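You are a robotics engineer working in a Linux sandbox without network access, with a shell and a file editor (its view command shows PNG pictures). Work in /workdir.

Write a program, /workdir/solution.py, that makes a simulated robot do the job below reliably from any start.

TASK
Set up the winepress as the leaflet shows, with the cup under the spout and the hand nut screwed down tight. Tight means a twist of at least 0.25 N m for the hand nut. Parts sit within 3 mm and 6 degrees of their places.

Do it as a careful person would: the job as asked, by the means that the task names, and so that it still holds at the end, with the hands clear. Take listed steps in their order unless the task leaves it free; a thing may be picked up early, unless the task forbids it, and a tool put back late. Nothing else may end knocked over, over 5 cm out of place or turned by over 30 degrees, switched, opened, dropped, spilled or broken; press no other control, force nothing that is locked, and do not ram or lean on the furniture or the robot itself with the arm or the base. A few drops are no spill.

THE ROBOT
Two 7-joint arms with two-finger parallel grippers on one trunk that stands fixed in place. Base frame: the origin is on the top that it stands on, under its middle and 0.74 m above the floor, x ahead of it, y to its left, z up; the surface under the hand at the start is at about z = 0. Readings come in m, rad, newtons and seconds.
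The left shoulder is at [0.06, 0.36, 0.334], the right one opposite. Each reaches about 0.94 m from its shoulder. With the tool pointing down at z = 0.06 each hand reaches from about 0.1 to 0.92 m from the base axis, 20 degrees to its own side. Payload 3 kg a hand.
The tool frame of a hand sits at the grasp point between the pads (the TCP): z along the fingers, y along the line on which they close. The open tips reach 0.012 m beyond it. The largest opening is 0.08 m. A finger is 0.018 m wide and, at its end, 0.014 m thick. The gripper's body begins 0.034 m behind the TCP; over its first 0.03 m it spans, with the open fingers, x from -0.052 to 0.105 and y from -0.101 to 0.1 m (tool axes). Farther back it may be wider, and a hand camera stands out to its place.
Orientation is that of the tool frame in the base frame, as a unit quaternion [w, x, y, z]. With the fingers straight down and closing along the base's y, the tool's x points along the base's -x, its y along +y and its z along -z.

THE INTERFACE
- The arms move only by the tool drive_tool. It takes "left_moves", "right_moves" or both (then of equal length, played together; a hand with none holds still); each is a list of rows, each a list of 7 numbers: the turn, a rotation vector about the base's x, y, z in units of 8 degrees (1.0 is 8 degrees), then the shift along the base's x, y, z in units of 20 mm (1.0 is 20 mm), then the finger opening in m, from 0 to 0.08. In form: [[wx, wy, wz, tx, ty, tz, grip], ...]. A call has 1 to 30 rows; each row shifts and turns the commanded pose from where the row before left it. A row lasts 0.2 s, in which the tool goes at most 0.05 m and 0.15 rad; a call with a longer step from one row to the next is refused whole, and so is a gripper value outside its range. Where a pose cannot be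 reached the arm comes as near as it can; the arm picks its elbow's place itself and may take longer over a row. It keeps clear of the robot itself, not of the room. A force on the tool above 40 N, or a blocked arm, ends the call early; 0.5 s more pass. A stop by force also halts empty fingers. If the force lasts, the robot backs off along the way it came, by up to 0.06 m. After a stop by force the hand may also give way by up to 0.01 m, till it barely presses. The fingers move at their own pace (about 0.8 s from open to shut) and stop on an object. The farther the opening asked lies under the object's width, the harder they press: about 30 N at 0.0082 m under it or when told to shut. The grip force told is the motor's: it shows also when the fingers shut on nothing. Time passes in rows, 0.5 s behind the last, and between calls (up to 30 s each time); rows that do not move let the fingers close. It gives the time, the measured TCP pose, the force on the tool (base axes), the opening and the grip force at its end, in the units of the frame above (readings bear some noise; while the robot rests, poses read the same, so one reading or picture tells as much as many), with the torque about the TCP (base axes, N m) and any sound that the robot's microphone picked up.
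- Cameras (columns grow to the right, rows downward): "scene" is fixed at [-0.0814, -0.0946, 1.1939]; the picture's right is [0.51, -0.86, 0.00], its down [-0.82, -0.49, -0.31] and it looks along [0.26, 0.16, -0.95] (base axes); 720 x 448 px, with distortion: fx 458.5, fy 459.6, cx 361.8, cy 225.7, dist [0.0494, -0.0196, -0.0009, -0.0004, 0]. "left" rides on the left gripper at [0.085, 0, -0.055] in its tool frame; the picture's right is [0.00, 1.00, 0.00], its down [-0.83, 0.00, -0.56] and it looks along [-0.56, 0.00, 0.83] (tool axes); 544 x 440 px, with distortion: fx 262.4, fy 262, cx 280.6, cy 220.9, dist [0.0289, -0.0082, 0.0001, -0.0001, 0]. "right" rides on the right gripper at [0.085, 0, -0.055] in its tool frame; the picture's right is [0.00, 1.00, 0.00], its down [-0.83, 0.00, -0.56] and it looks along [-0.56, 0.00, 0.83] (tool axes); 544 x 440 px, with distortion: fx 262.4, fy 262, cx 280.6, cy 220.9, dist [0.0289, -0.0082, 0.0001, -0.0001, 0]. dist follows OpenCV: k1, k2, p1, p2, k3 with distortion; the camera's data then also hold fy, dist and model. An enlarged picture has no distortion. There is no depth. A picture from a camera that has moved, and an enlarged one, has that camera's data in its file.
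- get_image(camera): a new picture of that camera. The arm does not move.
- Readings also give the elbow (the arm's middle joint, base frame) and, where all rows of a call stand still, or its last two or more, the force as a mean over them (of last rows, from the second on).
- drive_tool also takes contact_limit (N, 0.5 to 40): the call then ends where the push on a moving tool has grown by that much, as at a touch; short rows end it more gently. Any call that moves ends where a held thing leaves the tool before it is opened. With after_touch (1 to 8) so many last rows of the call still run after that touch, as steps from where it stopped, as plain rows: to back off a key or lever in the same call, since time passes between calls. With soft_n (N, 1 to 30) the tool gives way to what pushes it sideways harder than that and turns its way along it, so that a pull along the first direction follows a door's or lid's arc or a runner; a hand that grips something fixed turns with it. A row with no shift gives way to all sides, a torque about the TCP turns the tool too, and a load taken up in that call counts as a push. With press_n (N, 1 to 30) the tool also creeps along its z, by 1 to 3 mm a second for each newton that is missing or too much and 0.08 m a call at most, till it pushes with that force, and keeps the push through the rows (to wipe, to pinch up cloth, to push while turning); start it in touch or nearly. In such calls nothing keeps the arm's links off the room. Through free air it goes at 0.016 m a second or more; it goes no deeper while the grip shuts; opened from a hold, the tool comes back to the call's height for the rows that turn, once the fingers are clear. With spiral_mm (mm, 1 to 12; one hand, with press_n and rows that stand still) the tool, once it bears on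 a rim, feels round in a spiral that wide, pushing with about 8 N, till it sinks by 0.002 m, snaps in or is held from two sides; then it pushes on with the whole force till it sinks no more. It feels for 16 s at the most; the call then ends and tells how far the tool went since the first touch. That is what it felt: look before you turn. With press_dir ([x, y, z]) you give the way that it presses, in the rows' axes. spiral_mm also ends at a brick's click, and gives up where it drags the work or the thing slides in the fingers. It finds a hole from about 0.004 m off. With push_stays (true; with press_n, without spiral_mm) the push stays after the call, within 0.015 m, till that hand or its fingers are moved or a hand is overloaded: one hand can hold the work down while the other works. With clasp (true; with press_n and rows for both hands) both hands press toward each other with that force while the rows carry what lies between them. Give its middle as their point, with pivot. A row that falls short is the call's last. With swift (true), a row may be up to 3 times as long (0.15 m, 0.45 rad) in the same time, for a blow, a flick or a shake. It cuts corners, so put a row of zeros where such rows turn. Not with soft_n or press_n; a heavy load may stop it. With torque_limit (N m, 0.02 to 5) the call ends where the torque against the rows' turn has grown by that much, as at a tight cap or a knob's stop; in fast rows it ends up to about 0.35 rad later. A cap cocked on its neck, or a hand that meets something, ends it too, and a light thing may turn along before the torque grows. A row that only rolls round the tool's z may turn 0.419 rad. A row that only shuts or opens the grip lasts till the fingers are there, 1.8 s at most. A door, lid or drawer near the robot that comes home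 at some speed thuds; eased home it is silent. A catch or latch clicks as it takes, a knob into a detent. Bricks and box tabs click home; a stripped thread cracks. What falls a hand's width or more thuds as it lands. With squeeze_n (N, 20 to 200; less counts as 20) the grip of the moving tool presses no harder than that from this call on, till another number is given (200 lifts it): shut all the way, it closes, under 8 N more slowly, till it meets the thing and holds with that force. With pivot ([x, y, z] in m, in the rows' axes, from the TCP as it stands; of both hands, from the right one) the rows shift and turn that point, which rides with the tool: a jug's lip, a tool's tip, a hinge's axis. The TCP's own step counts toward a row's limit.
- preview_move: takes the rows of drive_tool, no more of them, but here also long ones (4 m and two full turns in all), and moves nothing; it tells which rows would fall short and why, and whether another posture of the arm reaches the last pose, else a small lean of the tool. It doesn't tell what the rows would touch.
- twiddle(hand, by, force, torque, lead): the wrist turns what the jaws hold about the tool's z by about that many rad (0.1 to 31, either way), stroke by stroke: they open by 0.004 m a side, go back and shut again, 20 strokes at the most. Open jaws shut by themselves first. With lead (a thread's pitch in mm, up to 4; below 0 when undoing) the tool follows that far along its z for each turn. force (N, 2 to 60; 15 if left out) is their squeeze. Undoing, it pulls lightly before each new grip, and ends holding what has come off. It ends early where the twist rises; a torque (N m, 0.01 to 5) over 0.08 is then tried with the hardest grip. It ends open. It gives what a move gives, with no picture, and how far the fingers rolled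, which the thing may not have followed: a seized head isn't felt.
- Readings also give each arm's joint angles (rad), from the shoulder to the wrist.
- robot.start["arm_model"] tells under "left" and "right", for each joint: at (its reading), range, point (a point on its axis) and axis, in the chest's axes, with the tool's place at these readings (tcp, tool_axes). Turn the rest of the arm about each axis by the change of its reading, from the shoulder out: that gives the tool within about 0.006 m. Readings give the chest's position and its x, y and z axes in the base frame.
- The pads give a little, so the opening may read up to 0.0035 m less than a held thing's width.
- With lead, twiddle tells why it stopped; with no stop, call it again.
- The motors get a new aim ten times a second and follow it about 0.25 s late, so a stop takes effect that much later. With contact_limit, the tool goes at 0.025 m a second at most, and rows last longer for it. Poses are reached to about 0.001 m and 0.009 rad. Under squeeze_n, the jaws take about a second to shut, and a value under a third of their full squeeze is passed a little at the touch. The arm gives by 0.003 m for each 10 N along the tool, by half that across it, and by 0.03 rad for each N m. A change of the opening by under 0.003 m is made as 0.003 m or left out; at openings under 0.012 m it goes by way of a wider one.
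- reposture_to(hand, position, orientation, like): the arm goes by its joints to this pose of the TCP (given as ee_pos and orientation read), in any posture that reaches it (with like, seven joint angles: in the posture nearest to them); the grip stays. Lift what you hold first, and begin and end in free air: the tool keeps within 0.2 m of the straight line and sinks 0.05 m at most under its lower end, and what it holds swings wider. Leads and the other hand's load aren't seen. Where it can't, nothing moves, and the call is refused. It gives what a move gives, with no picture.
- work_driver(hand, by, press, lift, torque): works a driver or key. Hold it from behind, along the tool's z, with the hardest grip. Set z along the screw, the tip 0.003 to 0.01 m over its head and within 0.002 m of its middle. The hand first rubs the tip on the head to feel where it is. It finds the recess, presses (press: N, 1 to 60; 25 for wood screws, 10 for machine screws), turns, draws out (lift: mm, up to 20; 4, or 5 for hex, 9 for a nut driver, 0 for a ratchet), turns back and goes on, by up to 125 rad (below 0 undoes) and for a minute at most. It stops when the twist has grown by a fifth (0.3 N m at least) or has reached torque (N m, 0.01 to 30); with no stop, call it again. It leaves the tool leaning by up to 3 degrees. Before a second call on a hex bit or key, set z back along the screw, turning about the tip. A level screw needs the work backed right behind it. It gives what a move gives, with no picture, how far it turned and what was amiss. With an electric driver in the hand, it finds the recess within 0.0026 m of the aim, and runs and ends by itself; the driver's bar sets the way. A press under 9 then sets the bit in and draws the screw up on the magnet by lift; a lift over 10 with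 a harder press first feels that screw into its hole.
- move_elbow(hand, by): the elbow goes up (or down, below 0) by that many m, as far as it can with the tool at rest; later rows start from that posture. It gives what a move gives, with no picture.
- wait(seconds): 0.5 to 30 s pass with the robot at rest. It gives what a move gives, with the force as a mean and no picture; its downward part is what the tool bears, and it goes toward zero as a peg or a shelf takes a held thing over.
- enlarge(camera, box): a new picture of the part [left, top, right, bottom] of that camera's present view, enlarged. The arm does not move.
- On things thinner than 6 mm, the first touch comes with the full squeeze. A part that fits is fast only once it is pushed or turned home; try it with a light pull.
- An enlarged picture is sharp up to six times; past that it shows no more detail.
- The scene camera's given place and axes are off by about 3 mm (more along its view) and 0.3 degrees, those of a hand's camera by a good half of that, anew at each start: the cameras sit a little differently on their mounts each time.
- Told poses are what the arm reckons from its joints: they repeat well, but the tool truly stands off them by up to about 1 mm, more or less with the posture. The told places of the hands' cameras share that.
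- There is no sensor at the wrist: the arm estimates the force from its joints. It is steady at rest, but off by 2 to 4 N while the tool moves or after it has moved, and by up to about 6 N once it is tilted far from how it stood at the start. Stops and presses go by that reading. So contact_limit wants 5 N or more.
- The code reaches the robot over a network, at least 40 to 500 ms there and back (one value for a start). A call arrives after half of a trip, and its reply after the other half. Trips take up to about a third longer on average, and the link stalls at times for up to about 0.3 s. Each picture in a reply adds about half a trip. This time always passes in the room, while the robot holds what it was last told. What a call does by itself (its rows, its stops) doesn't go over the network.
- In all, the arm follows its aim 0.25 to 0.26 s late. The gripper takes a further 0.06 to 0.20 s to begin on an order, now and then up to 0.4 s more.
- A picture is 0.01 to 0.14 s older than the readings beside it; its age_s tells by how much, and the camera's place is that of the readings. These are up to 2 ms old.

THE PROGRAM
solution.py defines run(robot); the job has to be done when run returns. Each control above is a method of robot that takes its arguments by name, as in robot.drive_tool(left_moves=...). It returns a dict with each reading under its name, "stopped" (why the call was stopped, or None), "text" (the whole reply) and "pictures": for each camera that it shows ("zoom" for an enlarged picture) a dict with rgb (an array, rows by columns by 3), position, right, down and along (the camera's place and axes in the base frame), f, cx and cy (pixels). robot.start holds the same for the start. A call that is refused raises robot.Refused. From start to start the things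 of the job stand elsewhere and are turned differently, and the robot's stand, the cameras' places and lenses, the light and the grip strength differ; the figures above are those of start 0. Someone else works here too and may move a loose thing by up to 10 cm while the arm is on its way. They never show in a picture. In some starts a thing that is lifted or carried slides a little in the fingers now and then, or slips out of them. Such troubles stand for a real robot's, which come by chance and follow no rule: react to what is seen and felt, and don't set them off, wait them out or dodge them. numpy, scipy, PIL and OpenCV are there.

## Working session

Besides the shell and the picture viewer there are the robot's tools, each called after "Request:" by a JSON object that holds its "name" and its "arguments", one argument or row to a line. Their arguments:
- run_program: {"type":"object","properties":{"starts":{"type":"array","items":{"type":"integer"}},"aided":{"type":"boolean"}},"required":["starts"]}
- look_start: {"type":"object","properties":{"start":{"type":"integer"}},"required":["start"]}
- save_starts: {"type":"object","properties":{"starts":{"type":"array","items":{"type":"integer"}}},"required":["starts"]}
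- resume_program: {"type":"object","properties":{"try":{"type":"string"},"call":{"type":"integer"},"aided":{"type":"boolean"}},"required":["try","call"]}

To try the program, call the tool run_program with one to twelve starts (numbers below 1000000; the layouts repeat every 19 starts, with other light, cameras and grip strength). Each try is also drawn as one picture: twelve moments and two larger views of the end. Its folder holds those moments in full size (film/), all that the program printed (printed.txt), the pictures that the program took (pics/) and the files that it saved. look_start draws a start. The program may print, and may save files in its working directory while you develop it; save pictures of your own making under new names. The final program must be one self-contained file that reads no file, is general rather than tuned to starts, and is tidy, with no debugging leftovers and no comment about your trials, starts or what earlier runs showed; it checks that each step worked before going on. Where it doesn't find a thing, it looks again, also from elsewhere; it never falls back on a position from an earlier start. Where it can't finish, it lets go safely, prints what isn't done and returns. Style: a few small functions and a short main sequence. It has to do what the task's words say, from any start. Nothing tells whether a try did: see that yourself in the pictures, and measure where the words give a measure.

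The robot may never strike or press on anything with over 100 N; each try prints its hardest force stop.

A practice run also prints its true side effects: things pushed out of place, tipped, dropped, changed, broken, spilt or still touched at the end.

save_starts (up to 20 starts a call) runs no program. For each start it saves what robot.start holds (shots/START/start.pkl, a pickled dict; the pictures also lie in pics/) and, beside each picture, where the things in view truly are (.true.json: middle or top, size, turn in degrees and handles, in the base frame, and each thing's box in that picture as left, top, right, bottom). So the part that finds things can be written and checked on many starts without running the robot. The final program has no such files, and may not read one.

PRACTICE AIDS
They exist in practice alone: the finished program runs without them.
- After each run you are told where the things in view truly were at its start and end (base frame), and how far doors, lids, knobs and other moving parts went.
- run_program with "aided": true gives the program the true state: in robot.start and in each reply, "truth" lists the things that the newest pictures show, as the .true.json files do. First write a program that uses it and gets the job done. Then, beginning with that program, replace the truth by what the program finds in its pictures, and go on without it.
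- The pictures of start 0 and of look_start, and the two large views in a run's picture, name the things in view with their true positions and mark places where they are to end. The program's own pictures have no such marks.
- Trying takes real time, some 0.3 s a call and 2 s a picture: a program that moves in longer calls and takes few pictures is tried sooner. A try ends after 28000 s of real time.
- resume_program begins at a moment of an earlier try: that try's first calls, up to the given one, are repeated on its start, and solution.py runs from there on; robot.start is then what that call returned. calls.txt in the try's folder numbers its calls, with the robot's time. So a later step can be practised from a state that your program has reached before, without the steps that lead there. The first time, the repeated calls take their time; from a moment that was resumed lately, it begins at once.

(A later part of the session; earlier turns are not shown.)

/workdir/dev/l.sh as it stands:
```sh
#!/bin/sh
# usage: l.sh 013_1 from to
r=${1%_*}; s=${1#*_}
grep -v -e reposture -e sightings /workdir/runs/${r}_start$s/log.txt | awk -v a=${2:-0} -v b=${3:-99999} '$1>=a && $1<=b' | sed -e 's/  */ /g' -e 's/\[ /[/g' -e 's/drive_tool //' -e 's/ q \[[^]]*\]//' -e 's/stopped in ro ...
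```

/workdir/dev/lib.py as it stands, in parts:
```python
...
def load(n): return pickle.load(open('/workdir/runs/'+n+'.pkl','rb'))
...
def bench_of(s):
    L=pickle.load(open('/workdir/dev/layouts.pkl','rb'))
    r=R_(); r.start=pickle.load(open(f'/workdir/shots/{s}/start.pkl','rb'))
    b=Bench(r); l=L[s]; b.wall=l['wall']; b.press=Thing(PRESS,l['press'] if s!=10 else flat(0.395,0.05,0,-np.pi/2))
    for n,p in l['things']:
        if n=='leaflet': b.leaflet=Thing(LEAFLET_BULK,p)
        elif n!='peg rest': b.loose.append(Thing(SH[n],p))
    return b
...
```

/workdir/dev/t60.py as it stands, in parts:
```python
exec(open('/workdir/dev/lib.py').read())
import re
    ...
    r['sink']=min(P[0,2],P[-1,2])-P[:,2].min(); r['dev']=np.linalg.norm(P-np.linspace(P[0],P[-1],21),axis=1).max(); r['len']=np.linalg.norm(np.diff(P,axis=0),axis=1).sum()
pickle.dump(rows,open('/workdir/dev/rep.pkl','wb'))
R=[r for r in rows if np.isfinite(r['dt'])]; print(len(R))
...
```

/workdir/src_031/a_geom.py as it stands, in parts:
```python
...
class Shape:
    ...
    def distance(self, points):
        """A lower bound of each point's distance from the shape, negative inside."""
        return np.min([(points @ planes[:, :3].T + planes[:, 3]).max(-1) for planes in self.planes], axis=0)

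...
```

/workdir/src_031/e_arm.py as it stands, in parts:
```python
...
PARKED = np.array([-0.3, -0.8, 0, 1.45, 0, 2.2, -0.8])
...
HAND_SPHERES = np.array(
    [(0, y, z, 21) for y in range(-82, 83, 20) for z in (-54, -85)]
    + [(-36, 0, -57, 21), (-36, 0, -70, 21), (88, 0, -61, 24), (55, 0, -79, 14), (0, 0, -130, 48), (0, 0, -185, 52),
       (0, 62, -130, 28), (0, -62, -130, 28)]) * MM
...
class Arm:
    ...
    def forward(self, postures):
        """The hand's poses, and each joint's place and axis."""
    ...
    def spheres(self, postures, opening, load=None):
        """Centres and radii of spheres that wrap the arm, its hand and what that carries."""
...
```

View /workdir/my/m.png

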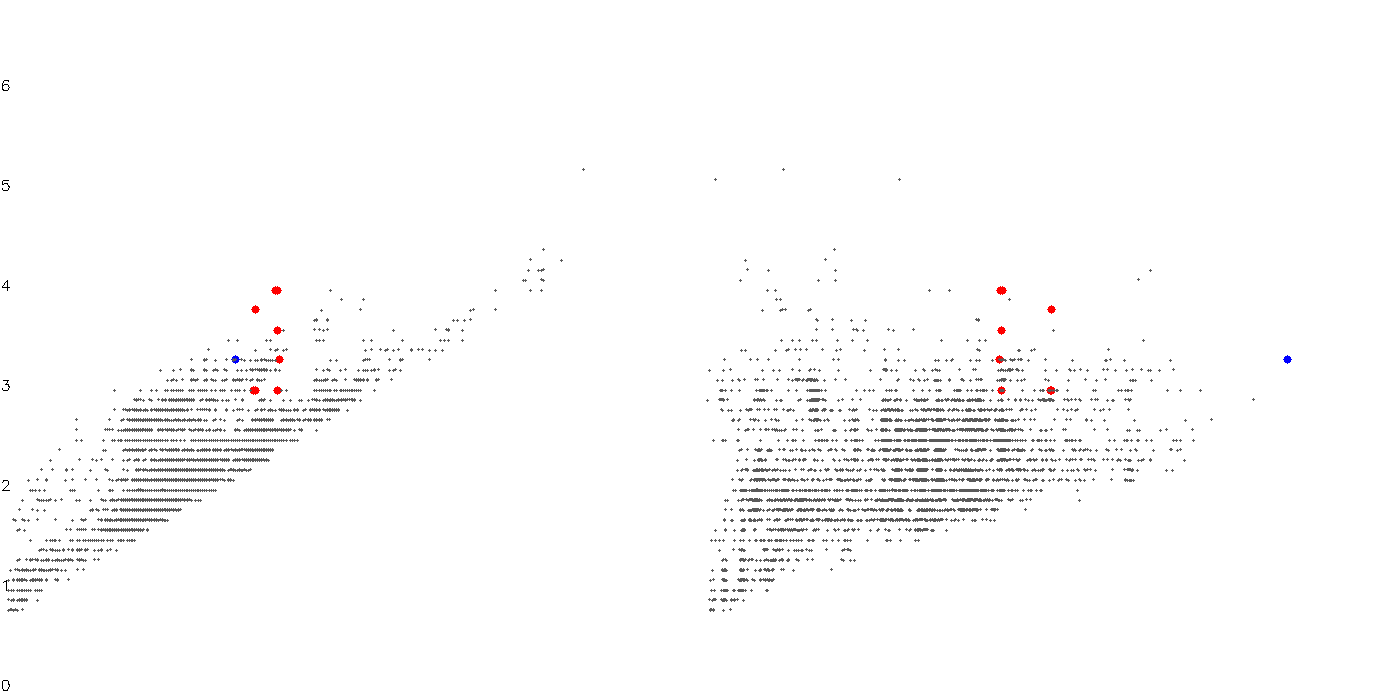

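```bash
cd /workdir && export OMP_NUM_THREADS=1 OPENBLAS_NUM_THREADS=1 && cat > dev/t61.py <<'EOF'
exec(open('/workdir/dev/lib.py').read())
b=bench_of(6); rows=pickle.load(open('/workdir/dev/rep.pkl','rb'))
R=[r for r in rows if np.isfinite(r['dt'])]
D=np.array([np.abs(r['b']-r['a']) for r in R]); dt=np.array([r['dt'] for r in R]); runs=sorted({r['run'] for r in R}); k=np.array([runs.index(r['run']) for r in R]); ln=np.array([r['len'] for r in R])
def model(x): return x[9:][k]+np.maximum(np.maximum((D*x[:7]).max(1),ln*x[7]),x[8])
s=least_squares(lambda x:model(x)-dt,np.r_[np.ones(7)*1.4,1,0.3,np.ones(len(runs))*0.8],loss='soft_l1',f_scale=0.1); print(s.x[:9])
res=dt-model(s.x); print(np.histogram(res,[-1,-.3,-.2,-.1,0,.1,.2,.3,.4,.5,.7,1,5]))
for i in np.argsort(-res)[:32]:
    r=R[i]; P=b.hands[r['s']=='r'].arm.forward(np.array([r['a'],r['b']]))[0][:,:3,3]
    print(r['run'],r['n'],r['s'],'%.2f sink %.3f dev %.3f'%(res[i],r['sink'],r['dev']),(P*1000).round().ravel(),r['a'],r['b'])
EOF
python dev/t61.py; grep -l "leant" runs/*/log.txt; awk '$1>=405 && $1<=414' runs/035_start4/log.txt | grep -v ' fit ' | cut -c1-250; grep -h REFUSED runs/0[23]*/log.txt | grep -c "no way"
```

```text
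[ 1.7091  1.7333  1.5372  1.5761  1.3138  1.3636  1.3143 -0.1754 -0.0829]
(array([   2,   92,  783, 2271, 1015,  296,   34,    7,    7,  672,  276,   10]), array([-1. , -0.3, -0.2, -0.1,  0. ,  0.1,  0.2,  0.3,  0.4,  0.5,  0.7,  1. ,  5. ]))
021_start61 125 r 1.30 sink 0.105 dev 0.141 [ 545. -178.  373.  175.  131.  327.] [-0.38 -0.01  0.88  1.97 -0.4   1.4  -1.98] [-0.61  0.79  1.91  2.5  -0.83  0.62 -3.14]
029_start2 204 l 1.30 sink 0.000 dev 0.021 [ 373. -199.  154.  497. -274.   83.] [ 1.08  1.04  0.02  0.88 -0.1   1.91 -0.13] [ 1.15  1.12 -0.07  1.01 -0.69  1.18 -1.17]
021_start63 165 r 1.22 sink 0.143 dev 0.150 [ 427.  -37.  290.  554. -378.  278.] [-1.07  1.32  1.77  2.48 -1.18  0.96 -3.32] [-0.65  0.27  0.85  1.96 -0.59  1.59 -2.07]
035_start6 584 l 1.15 sink 0.000 dev 0.028 [481. 315. 179. 399.  51. 308.] [ 0.14  0.07 -0.    2.37 -0.1   1.07 -0.04] [ 0.42 -0.02  0.29  2.11  0.07  1.42  0.16]
022_start111 164 r 1.11 sink 0.143 dev 0.148 [ 427.  -36.  290.  554. -378.  281.] [-1.07  1.3   1.77  2.48 -1.17  0.95 -3.33] [-0.66  0.25  0.85  1.97 -0.57  1.57 -2.07]
028_start120 377 l 1.10 sink 0.000 dev 0.028 [483. 313. 182. 400.  51. 312.] [ 0.13  0.07  0.01  2.36 -0.09  1.08 -0.04] [ 0.41 -0.02  0.3   2.1   0.07  1.43  0.17]
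030_start6 341 l 1.07 sink 0.000 dev 0.039 [484. 233. 330. 317. -99. 332.] [ 0.3  -0.16  0.09  2.23 -0.24  1.34 -0.72] [ 0.82  0.02  0.36  2.04 -0.38  1.26 -1.01]
021_start63 331 l 1.06 sink 0.000 dev 0.028 [485. 314. 181. 400.  50. 311.] [ 0.1   0.08  0.04  2.35 -0.1   1.09 -0.03] [ 0.38 -0.01  0.33  2.09  0.07  1.44  0.16]
022_start111 329 l 1.05 sink 0.000 dev 0.023 [465. 285. 182. 400.  51. 307.] [ 0.15  0.04  0.04  2.4  -0.02  1.08  0.04] [ 0.4  -0.01  0.31  2.1   0.07  1.43  0.17]
028_start123 369 l 1.03 sink 0.000 dev 0.017 [460. 263. 247. 395.  46. 307.] [ 0.22 -0.07 -0.02  2.34  0.09  1.26  0.16] [ 0.47 -0.01  0.25  2.1   0.08  1.43  0.17]
035_start2 711 l 0.98 sink 0.000 dev 0.013 [449. 240. 247. 398.  50. 308.] [ 0.3  -0.08 -0.01  2.35  0.02  1.26  0.08] [ 0.5  -0.02  0.21  2.11  0.08  1.42  0.16]
021_start59 339 l 0.95 sink 0.000 dev 0.012 [457. 229. 251. 397.  53. 304.] [ 0.31 -0.07 -0.04  2.33  0.12  1.25  0.2 ] [ 0.52 -0.01  0.19  2.11  0.07  1.43  0.17]
035_start1 5769 r 0.94 sink 0.000 dev 0.024 [347. 130. 234. 359. 108. 490.] [ 0.37  0.45  0.92  1.92 -0.85  1.37 -3.43] [ 0.9  -0.04  0.35  1.83 -0.78  1.47 -3.57]
032_start126 22 r 0.93 sink 0.000 dev 0.051 [ 455. -224.  633.  367.   91.  349.] [ 0.32 -0.36  0.01  1.68  0.    1.76 -0.43] [ 0.82  0.07  0.16  1.91 -0.02  1.31 -0.05]
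023_start101 167 r 0.92 sink 0.147 dev 0.150 [ 429.  -35.  290.  556. -376.  285.] [-1.06  1.3   1.77  2.47 -1.17  0.96 -3.32] [-0.64  0.25  0.84  1.96 -0.58  1.58 -2.06]
021_start64 21 r 0.92 sink 0.000 dev 0.051 [ 450. -221.  638.  364.   86.  351.] [ 0.33 -0.38  0.01  1.69 -0.    1.75 -0.44] [ 0.83  0.05  0.15  1.93 -0.02  1.31 -0.06]
035_start1 6446 r 0.89 sink 0.000 dev 0.024 [347. 130. 234. 354. 111. 486.] [ 0.37  0.45  0.92  1.92 -0.85  1.37 -3.43] [ 0.93 -0.04  0.33  1.84 -0.78  1.46 -3.57]
032_start128 300 r 0.88 sink 0.000 dev 0.020 [230. 187. 167. 392.  47. 308.] [ 0.82  0.28  0.34  2.35 -0.94  0.1  -2.6 ] [ 0.9  -0.2  -0.02  2.6  -0.06  0.16 -3.08]
034_start141 94 l 0.88 sink 0.000 dev 0.071 [576. 248. 328. 364. 540.  90.] [ 0.22  0.34  0.1   1.6  -0.24  1.82 -0.3 ] [-0.54  0.18  0.1   2.55 -0.35  0.91 -0.24]
032_start128 288 r 0.88 sink 0.000 dev 0.215 [ 651. -156.  529.   29.  184.   81.] [ 0.14 -0.02  0.4   1.82 -1.02  1.15 -1.38] [ 0.62  0.74  0.77  2.19 -2.06  0.08 -1.94]
021_start57 305 r 0.87 sink 0.000 dev 0.004 [302. 139. 307. 393.  50. 304.] [ 1.18  0.04 -0.06  2.09 -0.    1.    0.4 ] [ 1.04 -0.03 -0.15  2.18 -0.01  0.99  0.37]
035_start2 203 l 0.86 sink 0.000 dev 0.039 [405. 256. 648. 350.  -3. 409.] [ 0.28 -0.35  0.02  1.58 -0.02  2.06 -0.46] [ 0.75  0.1   0.19  1.71 -0.08  1.92 -0.1 ]
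022_start110 224 r 0.85 sink 0.000 dev 0.045 [ 364. -428.  173.  427. -121.  335.] [-0.45 -0.01  0.23  2.52  0.    1.31 -0.25] [ 0.1   0.01  0.72  2.08 -0.51  1.67 -0.64]
035_start1 5816 r 0.85 sink 0.000 dev 0.051 [ 471. -247.  625.  418.   53.  319.] [ 0.26 -0.37  0.02  1.72 -0.03  1.7  -0.65] [ 0.73  0.08  0.15  1.98 -0.08  1.21 -0.48]
035_start7 2038 r 0.85 sink 0.000 dev 0.015 [ 631. -279.  383.  587. -463.  407.] [ 0.21  0.06 -0.05  1.86 -0.07  1.23 -1.31] [-0.16  0.35 -0.08  1.37  0.09  2.01  0.12]
028_start118 36 r 0.83 sink 0.000 dev 0.061 [ 455. -192.  642.  195. -403.  796.] [ 0.36 -0.35  0.01  1.66  0.06  1.72  0.1 ] [-0.31 -0.8   0.    1.45  0.    2.2  -0.81]
028_start116 200 l 0.83 sink 0.000 dev 0.057 [490. 261. 587. 195. 401. 796.] [ 0.22 -0.39 -0.01  1.85  0.04  1.56 -0.07] [-0.31 -0.8   0.    1.45  0.01  2.2  -0.81]
028_start114 355 r 0.83 sink 0.000 dev 0.004 [301. 138. 306. 397.  46. 304.] [ 1.18  0.04 -0.06  2.09 -0.    1.01  0.4 ] [ 1.04 -0.03 -0.16  2.18 -0.01  0.99  0.37]
035_start1 5694 r 0.83 sink 0.000 dev 0.068 [ 473. -246.  523.  195. -401.  796.] [ 0.27 -0.45 -0.01  2.06  0.02  1.45 -0.35] [-0.31 -0.8   0.    1.45  0.01  2.2  -0.81]
034_start137 23 r 0.83 sink 0.000 dev 0.052 [ 450. -221.  633.  356.   94.  351.] [ 0.33 -0.38  0.01  1.7   0.    1.75 -0.43] [ 0.84  0.05  0.16  1.93 -0.02  1.3  -0.04]
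028_start120 196 r 0.82 sink 0.000 dev 0.058 [ 500. -249.  591.  195. -403.  796.] [ 0.15 -0.37  0.09  1.83 -0.01  1.53 -0.01] [-0.31 -0.8   0.    1.45  0.    2.2  -0.81]
028_start120 224 l 0.82 sink 0.000 dev 0.043 [354.  77. 291. 425. 270. 589.] [ 0.77 -0.37 -0.    2.57 -0.01  0.95 -2.37] [ 0.26 -0.59 -0.01  2.01 -0.01  1.58 -1.57]
runs/015_start4/log.txt
runs/035_start4/log.txt
 406  823.8     . r drive_tool [ -6.7  21.2 -39.1] g38 [161.6 163.1  30.5 179.9 -30.3 106.8] w38.0 F [ 1.  -0.3  3.7] q [ 0.36  0.9   0.74  2.16 -2.04  0.11 -2.19] 
 407  825.0     . r drive_tool [0. 0. 0.] g0 [162.  163.2  30.4 179.9 -30.3 106.7] w13.6 F [1.7 0.6 4.1] q [ 0.36  0.9   0.74  2.16 -2.03  0.11 -2.19] 
 408  828.2     . r drive_tool [ 0.2  0.3 59.5] g0 [162.  163.7  88.7 179.7 -30.3 106.8] w13.6 F [ 1.6 -0.7  0.1] q [ 0.39  0.67  0.71  2.27 -1.71 -0.   -2.38] 
 409  828.2     load [  -2.2  -33.6   33.8 -179.9   30.3 -179.6] truth-est [0.3 0.1 0.1] yaw -73.0 tilt 0
 409  828.2   > place half boards right 1.28
 410  831.8    . r reposture_to  [188.3 225.1 260.1 177.5 -32.5 100.4] w13.6 F [ 1.6 -0.7  0.1] q [-0.1   0.71  1.41  2.26 -1.15  0.42 -2.8 ] 
 411  833.7    . r reposture_to  [162.6 162.4 450.  179.7 -30.4 106.8] w13.3 F [1.2 2.1 1.2] q [-0.55  0.79  2.09  2.25 -0.66  0.87 -3.17]  the left upper arm leant on something, up to 6 N
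 412  835.8    . r reposture_to  [282.7 209.3 316.7 178.5  -6.1  55.6] w13.3 F [-0.3 -1.2  0.1] q [ 0.04  0.49  1.32  1.91 -0.61  1.09 -2.52] 
 413  837.8    . r reposture_to  [405.7 194.  450.  173.4 -26.9   1.9] w13.3 F [ 1.1 -1.1  1.1] q [ 0.65  0.25  0.56  1.55 -0.62  1.35 -1.82] 
 414  840.5    . r reposture_to  [341.4 165.1 295.3 179.9 -30.3 -90.1] w13.3 F [ 0.9 -1.6  1.3] q [ 1.09  0.5   0.08  1.43 -0.24  1.71 -0.37] 
40
```

```bash
cd /workdir && export OMP_NUM_THREADS=1 OPENBLAS_NUM_THREADS=1 && cat > dev/t62.py <<'EOF'
exec(open('/workdir/dev/lib.py').read())
b=bench_of(4); L,h=b.hands
Q=np.r_[np.linspace([0.39,0.67,0.71,2.27,-1.71,0,-2.38],[-0.1,0.71,1.41,2.26,-1.15,0.42,-2.8],6),np.linspace([-0.1,0.71,1.41,2.26,-1.15,0.42,-2.8],[-0.55,0.79,2.09,2.25,-0.66,0.87,-3.17],9)[1:]]
c,r=h.arm.spheres(Q,0.0136); oc,orr=L.arm.spheres(PARKED[None],0.08)
P,pts,ax=L.arm.forward(PARKED[None]); print(pts[0].round(3),ax[0].round(2))
for ci in c:
    d=b.fixed[1].distance(ci)-r; i=d.argmin(); e=np.linalg.norm(ci[:,None]-oc[0],axis=-1)-r[:,None]-orr; j,k=np.unravel_index(e.argmin(),e.shape)
    s=np.linalg.norm(ci-pts[0,1],axis=1)-r; m=s.argmin()
    print('base %.0f sphere %d'%(d[i]*1000,i),(ci[i]*1000).round(),r[i],'| other %.0f'%(e.min()*1000),j,k,'| shoulder %.0f'%(s[m]*1000),m)
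print(len(r),len(HAND_SPHERES))
EOF
python dev/t62.py; ls runs/035_start4/film; grep -n -B3 "REFUSED" runs/03[45]_*/log.txt | grep -v ' fit ' | cut -c1-200 | head -20
```

```text
[[ 0.06   0.36   0.334]
 [ 0.06   0.36   0.334]
 [-0.156  0.293  0.554]
 [-0.102  0.31   0.613]
 [ 0.058  0.359  0.969]
 [ 0.058  0.359  0.969]
 [ 0.168  0.393  0.892]] [[ 0.    0.   -1.  ]
 [-0.3   0.96  0.  ]
 [ 0.69  0.21 -0.7 ]
 [-0.3   0.96 -0.  ]
 [-0.58 -0.18 -0.8 ]
 [-0.3   0.96  0.  ]
 [-0.27 -0.08  0.96]]
base 66 sphere 20 [150. 206. 185.] 0.024 | other 366 35 36 | shoulder 208 20
base 36 sphere 20 [155. 227. 215.] 0.024 | other 340 35 36 | shoulder 178 20
base 27 sphere 20 [161. 243. 248.] 0.024 | other 313 35 36 | shoulder 152 20
base 31 sphere 6 [161. 183. 230.] 0.021 | other 289 35 36 | shoulder 134 20
base 27 sphere 4 [147. 187. 267.] 0.021 | other 267 35 36 | shoulder 127 20
base 24 sphere 4 [151. 190. 306.] 0.021 | other 249 35 36 | shoulder 131 20
base 25 sphere 4 [151. 188. 329.] 0.021 | other 238 25 36 | shoulder 138 20
base 29 sphere 4 [151. 185. 353.] 0.021 | other 224 25 36 | shoulder 148 20
base 34 sphere 4 [150. 180. 377.] 0.021 | other 211 25 36 | shoulder 160 20
base 38 sphere 6 [168. 176. 402.] 0.021 | other 201 25 36 | shoulder 176 20
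base 39 sphere 33 [161. 183. 399.] 0.012 | other 192 25 36 | shoulder 188 30
base 44 sphere 30 [162. 190. 402.] 0.0075 | other 182 1 36 | shoulder 202 30
base 50 sphere 30 [155. 177. 426.] 0.0075 | other 173 20 36 | shoulder 218 30
base 58 sphere 26 [175. 171. 448.] 0.0075 | other 160 20 36 | shoulder 237 30
46 26
00_0s.png
01_49s.png
02_101s.png
03_168s.png
04_272s.png
05_427s.png
06_656s.png
07_821s.png
08_1016s.png
09_1279s.png
10_1577s.png
11_1895s.png
runs/034_start139/log.txt-653- 438  610.2  INSPECT washer | washer | True 1.00 0.7
runs/034_start139/log.txt-654- 438  610.2  > is_filled pressure plate
runs/034_start139/log.txt:655: 438  610.2   REFUSED reposture_to reposture_to was refused: it found no way there; nothing moved
--
runs/034_start141/log.txt-744- 487  776.0  INSPECT hand nut | washer | False
runs/034_start141/log.txt-745- 487  776.0  > is_filled pressure plate
runs/034_start141/log.txt:746: 487  776.0   REFUSED reposture_to reposture_to was refused: it found no way there; nothing moved
--
runs/035_start1/log.txt-718- 528  922.0   > scan left
runs/035_start1/log.txt-719- 530  924.8   . l reposture_to  [417.6 155.5 641.3 169.9  -4.2  36.3] w0.0 F [ 1.  -1.4  0.6] q [ 0.55 -0.46 -0.02  1.78 -0.01  1.63 -1.99] 
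runs/035_start1/log.txt-720- 531  927.3   . l reposture_to  [194.7 401.5 795.6 167.8  11.6 150.2] w0.0 F [ 1.6 -0.1  0.2] q [-0.31 -0.8   0.    1.45  0.    2.2  -0.8 ] 
runs/035_start1/log.txt:721: 531  927.3   REFUSED reposture_to reposture_to was refused: it found no way there; nothing moved
--
runs/035_start1/log.txt-2643-1820 3642.7   . r reposture_to  [ 400.1   74.2  319.4  180.    -8.  -179.9] w44.0 F [-1.3  1.6  0.8] q [0.77 0.07 0.1  2.   0.11 1.17 0.83] 
runs/035_start1/log.txt-2644-1822 3643.9   > take_off
runs/035_start1/log.txt-2645-1822 3643.9    > pick left 1.35
runs/035_start1/log.txt:2646:1822 3643.9     REFUSED reposture_to reposture_to was refused: it found no way there; nothing moved
--
runs/035_start1/log.txt-3558-2441 5080.0   . r reposture_to  [ 459.8 -229.3  632.7  179.1   -6.8 -136.2] w44.0 F [-1.5  0.3 -0.7] q [ 0.32 -0.22  0.02  1.5  -0.03  1.97 -0.44] 
runs/035_start1/log.txt-3559-2442 5082.7   . r reposture_to  [ 195.9 -402.2  796.3 -168.1   11.5 -150. ] w44.0 F [-1.2  0.7 -0.9] q [-0.31 -0.79  0.    1.45  0.01  2.2  -0.81] 
```

View /workdir/runs/035_start4/film.png

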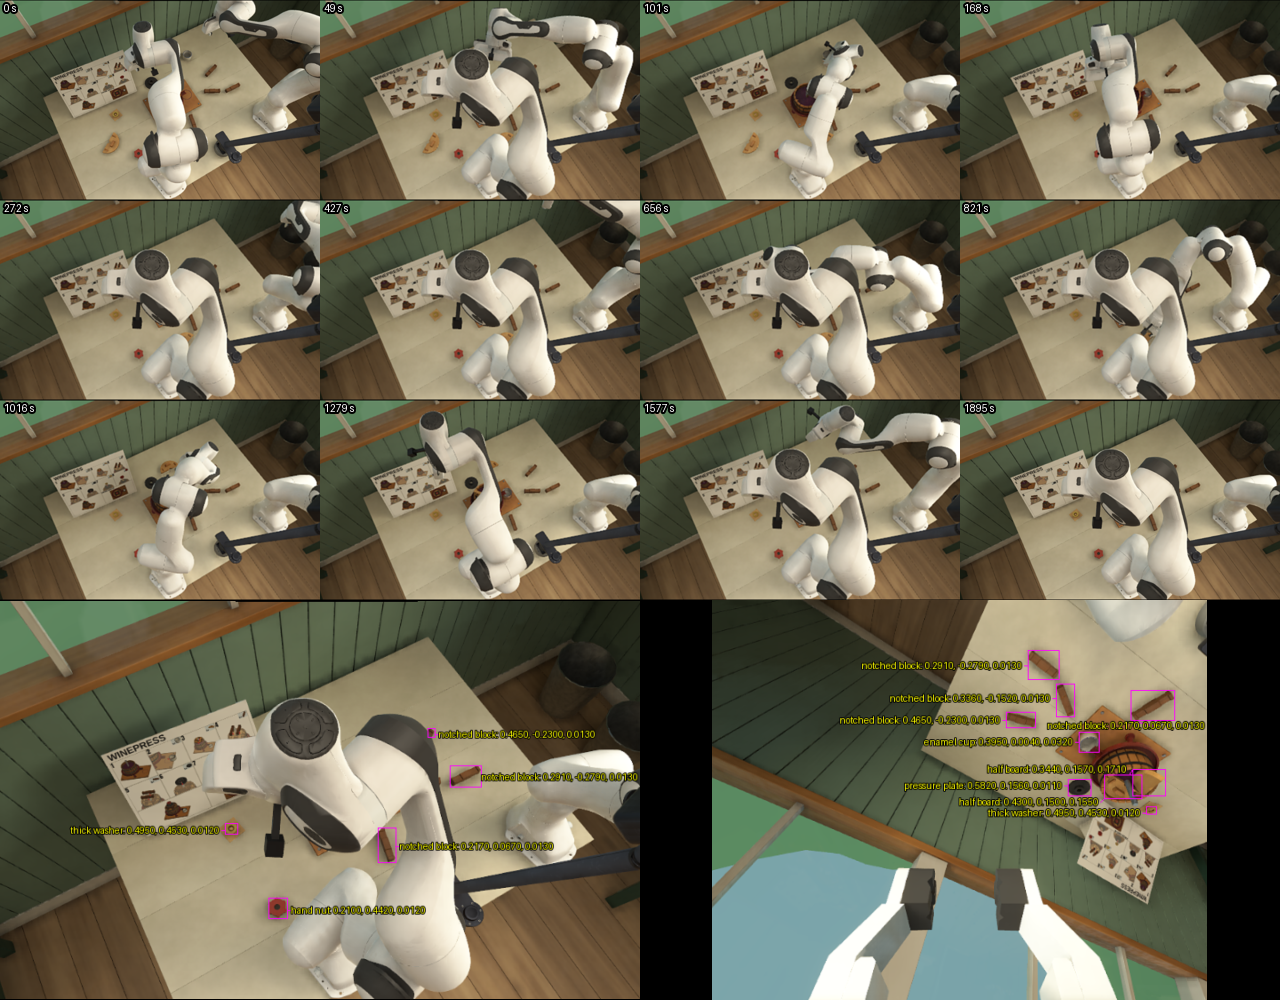

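```bash
cd /workdir && dev/l.sh 035_2 508 528 210 | grep -v "^[0-9]* *[0-9.]* *fit" | head -30; echo; dev/l.sh 035_0 1200 1214 210 | grep -v " fit " ; echo; for s in 0 1 2 3 4 5 6 7; do echo "== $s"; awk '/DROP/{d=1;print;n=$1} /TRUE/&&d&&$1<=n+12{print} ' runs/035_start$s/log.txt | sed 's/  */ /g' | awk '/DROP/ || !/tilt [01]$/' | cut -c1-110; done
```

```text
511 . r [-0. 2.5 -26.2] g50 [179.5 58.8 58.3 -180. -0.2 147.9] w50.3 F [1.2 -0.2 -0.9] 
513 . r [-0.3 -0.3 -44.5] g50 [178.9 57.9 13.6 179.7 0.2 147.9] w50.3 F [0.7 -1.2 -0.4] 
514 . r [0. 0. 0.] g0 [178.9 57.9 13.5 179.7 0.2 147.9] w26.0 F [0.6 -1.3 -0.3] 
515 . r [0.3 0.6 60.3] g0 [179.4 58.8 73.9 179.9 -0.2 147.9] w26.0 F [1.5 0.6 -1.7] 
516 load [43.9 12.9 4.2 -90.1 0.1 -179.9] truth-est [-1. 0.1 1.5] yaw 148.0 tilt 90
516 > set_down right
521 load [43.9 12.9 4.3 -90.1 0.2 -179.9] truth-est [-1.6 0.2 0.4] yaw -150.0 tilt 90
522 . r [-0.5 0.1 -40.7] g0 [527.6 -228.5 33.9 179.7 -0.2 -149.8] w26.0 F [-0.2 0.8 -0.5] 
523 . r [0.4 0.7 -21.7] g0 [528.4 -227.2 13.8 -179.8 -0.1 -149.7] w26.0 F [2.4 -0.5 1.1] 
524 . r [0. 0. 0.] g38 [528.1 -226.9 13. -180. -0.1 -149.7] w38.0 F [0. -1.3 -0.2] STOP stopped in row 1 (right hand): the force on the tool passed its limit at 40 N (the reading
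525 . r [0.1 0.1 70. ] g38 [528.1 -226.9 82.9 -179.8 -0.1 -149.7] w38.0 F [0.3 0.1 -1.1] 
525 > fetch upper blocks
525 > shift_part
525 > pick right 1.98
528 . r [0. 0. 0.] g50 [574. -201.8 66.6 179.9 -45. -149.8] w50.1 F [2.3 0.9 0.4] 

1200 2890.2 load HALF_BOARD 0.57 [1.9 30. 33.6 -90.4 0.2 -154.9] moved [-0.2 -0.3 -0.1] 
1200 2890.2 load HALF_BOARD 0.36 [-0.3 35.7 32.6 -90.6 -0.2 -154.9] moved [0.5 -1. 0.8] 
1200 2890.2 load HALF_BOARD 0.47 [1.9 33.9 33.8 -90.5 0.3 -155.1] moved [-1. -0.5 -2. ] 
1200 2890.2 load HALF_BOARD 0.96 [2.7 32.3 33.9 -90.8 -0. -160.6] moved [0. 0.4 0. ] 
1200 2890.2 load HALF_BOARD 0.96 [2.7 32.4 33.9 -90.8 -0. -160.5] moved [0.4 -0.5 0.1] 
1200 2890.2 load HALF_BOARD 0.96 [2.7 32.3 33.9 -90.8 -0. -160.5] moved [-0.6 -0.1 0. ] 
1200 2890.2 [2.7 -33.9 32.4 179.2 19.5 -180. ] truth-est [0.1 -0.3 0.8] yaw -90.0 tilt 6
1201 2890.2 press PRESS 0.55 [394.4 51.1 0.7 -0. 0. -90.1] moved [-1. 0.8 0.7] 
1202 2894.0 r [-1.4 1.2 0. ] g0 [428.7 37. 202.7 179.3 -19.8 90. ] w13.6 F [1.3 -1. 4.5] 
1203 2894.0 load HALF_BOARD 0.54 [4.7 29.9 33.9 -90.8 0.1 -160.6] moved [1.3 -0.8 0. ] 
1203 2894.0 load HALF_BOARD 0.39 [1.8 35.1 32.4 -90.9 -0. -160.7] moved [-0.1 -0.4 0.5] 
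1203 2894.0 load HALF_BOARD 0.36 [4.1 35. 34.6 -90.9 0.3 -160.6] moved [-0.8 1.2 -1.3] 
1203 2894.0 load HALF_BOARD 0.94 [5.4 31.4 34. -91. 0.1 -166.3] moved [0.4 -0.8 0.1] 
1203 2894.0 load HALF_BOARD 0.94 [5.5 31.4 34. -91. 0.1 -166.4] moved [0.1 -1.4 0.1] 
1203 2894.0 load HALF_BOARD 0.94 [5.4 31.4 34. -91. 0.1 -166.3] moved [1. -0.3 0.1] 
1203 2894.0 [5.5 -34. 31.4 179. 13.6 179.9] truth-est [-0.2 -0.2 0.3] yaw -90.0 tilt 6
1204 2894.0 press PRESS 0.47 [394.7 51. 1. -0. 0. -90.1] moved [-0.7 0.6 1. ] 
1205 2897.5 r [-0.2 1.1 -0.2] g0 [429. 36.3 202.4 179.3 -15.3 90.1] w13.6 F [0.5 0.9 0.3] STOP touch
1206 2897.5 load HALF_BOARD 0.54 [7. 29.9 33.9 -91. 0.3 -166.5] moved [-0. 0.2 -0.1] 
1206 2897.5 load HALF_BOARD 0.38 [3.9 34.6 32.2 -91.1 -0. -166.3] moved [-0.1 -0.7 0.2] 
1206 2897.5 load HALF_BOARD 0.55 [7.2 30.6 34.1 -91.2 0.4 -166.6] moved [1.1 -3.1 -2. ] 
1206 2897.5 load HALF_BOARD 0.95 [7.8 30.6 34. -91. -0. -170.8] moved [0.1 -0.9 -0.1] 
1206 2897.5 load HALF_BOARD 0.95 [7.7 30.6 34. -91. -0. -170.8] moved [0.9 -1.5 -0.1] 
1206 2897.5 load HALF_BOARD 0.95 [7.7 30.7 34. -91. -0. -170.7] moved [0.2 -0.5 -0.1] 
1206 2897.5 [7.8 -34. 30.6 179. 9.2 -180. ] truth-est [0.4 -0.4 -0.3] yaw -90.0 tilt 6
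1207 2897.5 press PRESS 0.41 [394.6 51.3 0.7 -0. 0. -90. ] moved [-0.8 1. 0.6] 
1208 2900.8 r [1. 1.3 -0.8] g0 [429.1 35. 202.5 178.8 -14.5 90.6] w13.6 F [0.3 -0.7 -0.3] STOP touch
1209 2900.8 load HALF_BOARD 0.85 [8.2 30.5 34. -91.1 0. -172. ] moved [0.2 -0.1 0. ] 
1209 2900.8 load HALF_BOARD 0.85 [8.2 30.5 34. -91.1 0.1 -172. ] moved [1.8 -2.5 2. ] 
1209 2900.8 load HALF_BOARD 0.86 [8.2 30.5 34. -91.1 0. -172. ] moved [0.2 -4.1 -2. ] 
1209 2900.8 [8.2 -34. 30.5 178.9 8. 180. ] truth-est [0.4 -1.1 0.7] yaw -90.0 tilt 7
1210 2900.8 press PRESS 0.41 [394.4 51.1 0.6 -0. 0. -90.1] moved [-1. 0.8 0.6] 
1211 2903.4 r [1. 2.8 -0.7] g0 [428.7 35.4 202.6 179.2 -14.4 90.6] w13.6 F [1. -0.1 -0.9] STOP touch
1212 2905.3 r [0.7 2.4 -34.8] g0 [430.4 34.4 188.8 179.3 -12.4 90.9] w13.6 F [1.8 -0.9 -0.4] STOP stopped in row 2 (right hand): the force on the tool passed its limit at 40 N (the reading
1213 2906.6 r [-1. 3.4 -21.1] g0 [430.3 34.4 187.9 179.5 -12. 91.1] w13.6 F [1.3 -0.3 0.3] STOP touch
1213 2906.6 place the half board was stopped 18 mm too high
1213 2906.6 recover
1214 2908.4 r [-1.6 1. 14.6] g0 [430.3 34. 201.7 179. -14.2 90.2] w13.6 F [3.5 -3.5 -2. ] 

== 0
 111 197.0 DROP half boards [-10.9 -35.8 264.9 -0.1 0. 0. ]
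 116 204.9 TRUE half board [-42. 14. 165.] yaw 107 tilt 132
== 1
 274 440.2 DROP upper blocks [ -10.3 73.6 268.6 0. -0.1 -179.9]
 466 817.7 DROP pressure plate [ 2.2 21.1 284.6 -0.3 -0.1 40.1]
== 2
 193 282.9 DROP half boards [ 7.6 -30.6 264.7 0.1 0.3 -179.9]
 198 289.4 TRUE half board [ 4. -40. 176.] yaw 171 tilt 19
 455 688.3 DROP upper blocks [ -1.7 -27.3 269.1 -0.1 0.2 0. ]
 586 904.0 DROP upper blocks [ 45.1 65.8 269.1 0.2 -0. 179.9]
== 3
 195 293.9 DROP half boards [ 8.5 -7. 264.8 0.2 0.1 179.8]
 200 300.2 TRUE half board [ 13. -52. 179.] yaw 153 tilt 9
 461 731.5 DROP upper blocks [-41.6 -38.3 268.8 -0.1 0.1 -0.1]
 466 738.0 TRUE notched block [-212. 68. 21.] yaw 143 tilt 90
 679 1061.8 DROP hand nut [ 27.4 -28.9 287.9 0.2 0. -60.1]
== 4
 102 154.1 DROP half boards [ -28.8 27.3 264.8 -0.1 0.3 -179.8]
 107 161.3 TRUE half board [-29. -12. 172.] yaw 128 tilt 90
== 5
 218 344.0 DROP lower blocks [ 40.8 1. 268.6 -0.2 -0.1 90. ]
 406 671.8 DROP upper blocks [ 47.3 9.5 268.9 -0.2 0.1 0.3]
 411 678.6 TRUE notched block [126. 127. 19.] yaw 130 tilt 7
 511 829.0 DROP washer [ -2.4 10.1 284.9 0.3 0.1 99.8]
== 6
 209 354.6 DROP lower blocks [-51.3 28.6 269.5 -0.1 0.1 90.2]
 214 361.7 TRUE notched block [-62. 189. 10.] yaw 188 tilt 90
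 377 644.0 DROP upper blocks [ 33.7 -14.9 269.1 -0.1 0.1 179.9]
 586 1021.2 DROP hand nut [-20.6 47.1 288.3 0.1 -0.1 59.9]
== 7
 194 290.2 DROP lower blocks [-30.5 9.8 269.1 -0.1 -0. 90. ]
 199 296.6 TRUE notched block [-32. 3. 169.] yaw 88 tilt 65
```

```bash
cd /workdir && awk '$1>=679 && $1<=790' runs/035_start3/log.txt | grep -v -e ' \. ' -e '> scan' | sed 's/  */ /g' | awk '!/ fit / || $6>0.7' | cut -c1-190 | head -40; awk '$1>=735 && $1<=790' runs/035_start3/log.txt | grep -B2 "! pick" | cut -c1-200 | head -20
```

```text
 679 1061.8 DROP hand nut [ 27.4 -28.9 287.9 0.2 0. -60.1]
 683 1068.7 SLIP drive_tool [366.5 -78. 305.6 179.9 0.4 29.9] the hand nut slipped in the right hand and fell
 684 1068.7 > recover
 688 1074.6 fit book NUT 0.93 [ 157.8 -349.7 24. 180. 0. 40.4] moved [ 0.3 -0.4 0. ] 
 688 1074.6 > inspect
 688 1074.6 > is_filled upper blocks
 691 1082.3 fit look_at_press PRESS 0.84 [395.6 -49.5 0.1 0. -0. -89.9] moved [-0.1 1. 0.1] 
 692 1082.3 fit check_seat BLOCK 0.87 [425.3 -49.9 171.5 0.1 -0.1 -90.1] moved [-0.2 -0.4 -0.6] 
 692 1082.3 > is_filled upper blocks
 695 1089.0 fit look_at_press PRESS 0.84 [394.7 -50.5 0. -0. -0. -90.1] moved [-1. 0.1 0.1] 
 696 1089.0 fit check_seat BLOCK 0.84 [364.2 -50.4 171.6 0.1 -0.1 -89.8] moved [ 0.2 -0.1 -0.4] 
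 696 1089.0 > fetch hand nut
 696 1089.0 > shift_part
 696 1089.0 > pick left 1.30
 703 1104.6 fit straddle NUT 0.94 [ 158.9 -351.2 24. -180. 0. 100.7] moved [-0.7 0.2 0. ] 
 706 1106.8 ! pick the left arm would fall short
 706 1106.8 ! shift_part the left arm would fall short
 706 1106.8 ! fetch the left arm would fall short
 706 1106.8 > recover
 715 1118.7 fit book NUT 0.88 [ 157.6 -349.9 -0.1 0. 0. 40.5] moved [ 0.4 0.5 -0.1] 
 715 1118.7 fit book NUT 0.98 [ 157.9 -349.9 24.1 180. -0. 40.6] moved [0.3 0.6 0.1] 
 715 1118.7 > fetch hand nut
 715 1118.7 > shift_part
 715 1118.7 > pick right 0.63
 721 1131.1 fit straddle NUT 0.93 [ 157.1 -349.7 24.3 180. 0. 100.7] moved [1. 0.1 0.3] 
 724 1133.2 ! pick the right arm would fall short
 724 1133.2 ! shift_part the right arm would fall short
 724 1133.2 ! fetch the right arm would fall short
 724 1133.2 > recover
 730 1140.3 fit book NUT 0.85 [ 157.4 -350. -0.1 0. 0. 40.5] moved [ 0.4 0.4 -0.1] 
 730 1140.3 fit book NUT 0.98 [ 157.7 -349.9 24.1 180. -0. 40.6] moved [0.3 0.6 0.1] 
 730 1140.3 > fetch hand nut
 730 1140.3 > shift_part
 730 1140.3 > pick left 0.28
 737 1154.9 fit straddle NUT 0.93 [ 158.9 -351.3 24.1 -180. 0. 100.7] moved [-0.6 0.4 -0. ] 
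 740 1157.1 ! pick the left arm would fall short
 740 1157.1 ! shift_part the left arm would fall short
 740 1157.1 ! fetch the left arm would fall short
 740 1157.1 > recover
 749 1169.0 fit book NUT 0.88 [ 157.1 -349.8 -0.1 0. 0. 40.6] moved [-0.2 -0.3 -0.1] 
 737 1154.9      fit straddle NUT 0.93 [ 158.9 -351.3   24.1 -180.     0.   100.7] moved [-0.6  0.4 -0. ] 
 739 1157.1      . l drive_tool [-20.3  -4.  -15.7] g80 [ 197.8 -343.7   47.6 -180.   -53.1 -169.4] w80.1 F [ 3.9  3.1 -1.2] q [1.14 1.09 0.06 1.2  0.9  1.27 0.89] 
 740 1157.1      ! pick the left arm would fall short
--
 754 1180.5      fit straddle NUT 0.96 [ 157.5 -349.8   24.3 -180.    -0.   100.7] moved [0.1 0.  0.3] 
 756 1182.6      . r drive_tool [-18.9  -4.1 -16.4] g80 [ 195.2 -342.3   50.4 -180.   -50.  -168.9] w80.1 F [-2.1 -1.4 -1.4] q [ 1.58  0.6  -1.1   2.87  0.68  1.12 -0.56] 
 757 1182.6      ! pick the right arm would fall short
--
 768 1200.9      fit straddle NUT 0.95 [ 157.1 -349.9   24.4 -180.     0.   100.7] moved [-0.4  0.1  0.3] 
 770 1203.0      . r drive_tool [-20.   -3.8 -15.9] g80 [ 196.6 -342.    47.9 -179.9  -53.1 -169.4] w80.1 F [-1.1 -2.2 -1.7] q [-1.14  0.58  1.01  2.83 -0.65  1.16  0.5 ] 
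 771 1203.0      ! pick the right arm would fall short
--
 784 1225.0      fit straddle NUT 0.93 [ 158.8 -351.2   24.  -180.     0.   100.6] moved [-0.7  0.5 -0. ] 
 786 1227.1      . l drive_tool [-19.9  -3.8 -15.6] g80 [ 197.9 -343.6   47.7 -180.   -52.9 -169.3] w80.1 F [4.4 2.8 0.3] q [1.14 1.09 0.06 1.2  0.9  1.27 0.89] 
 787 1227.1      ! pick the left arm would fall short
```

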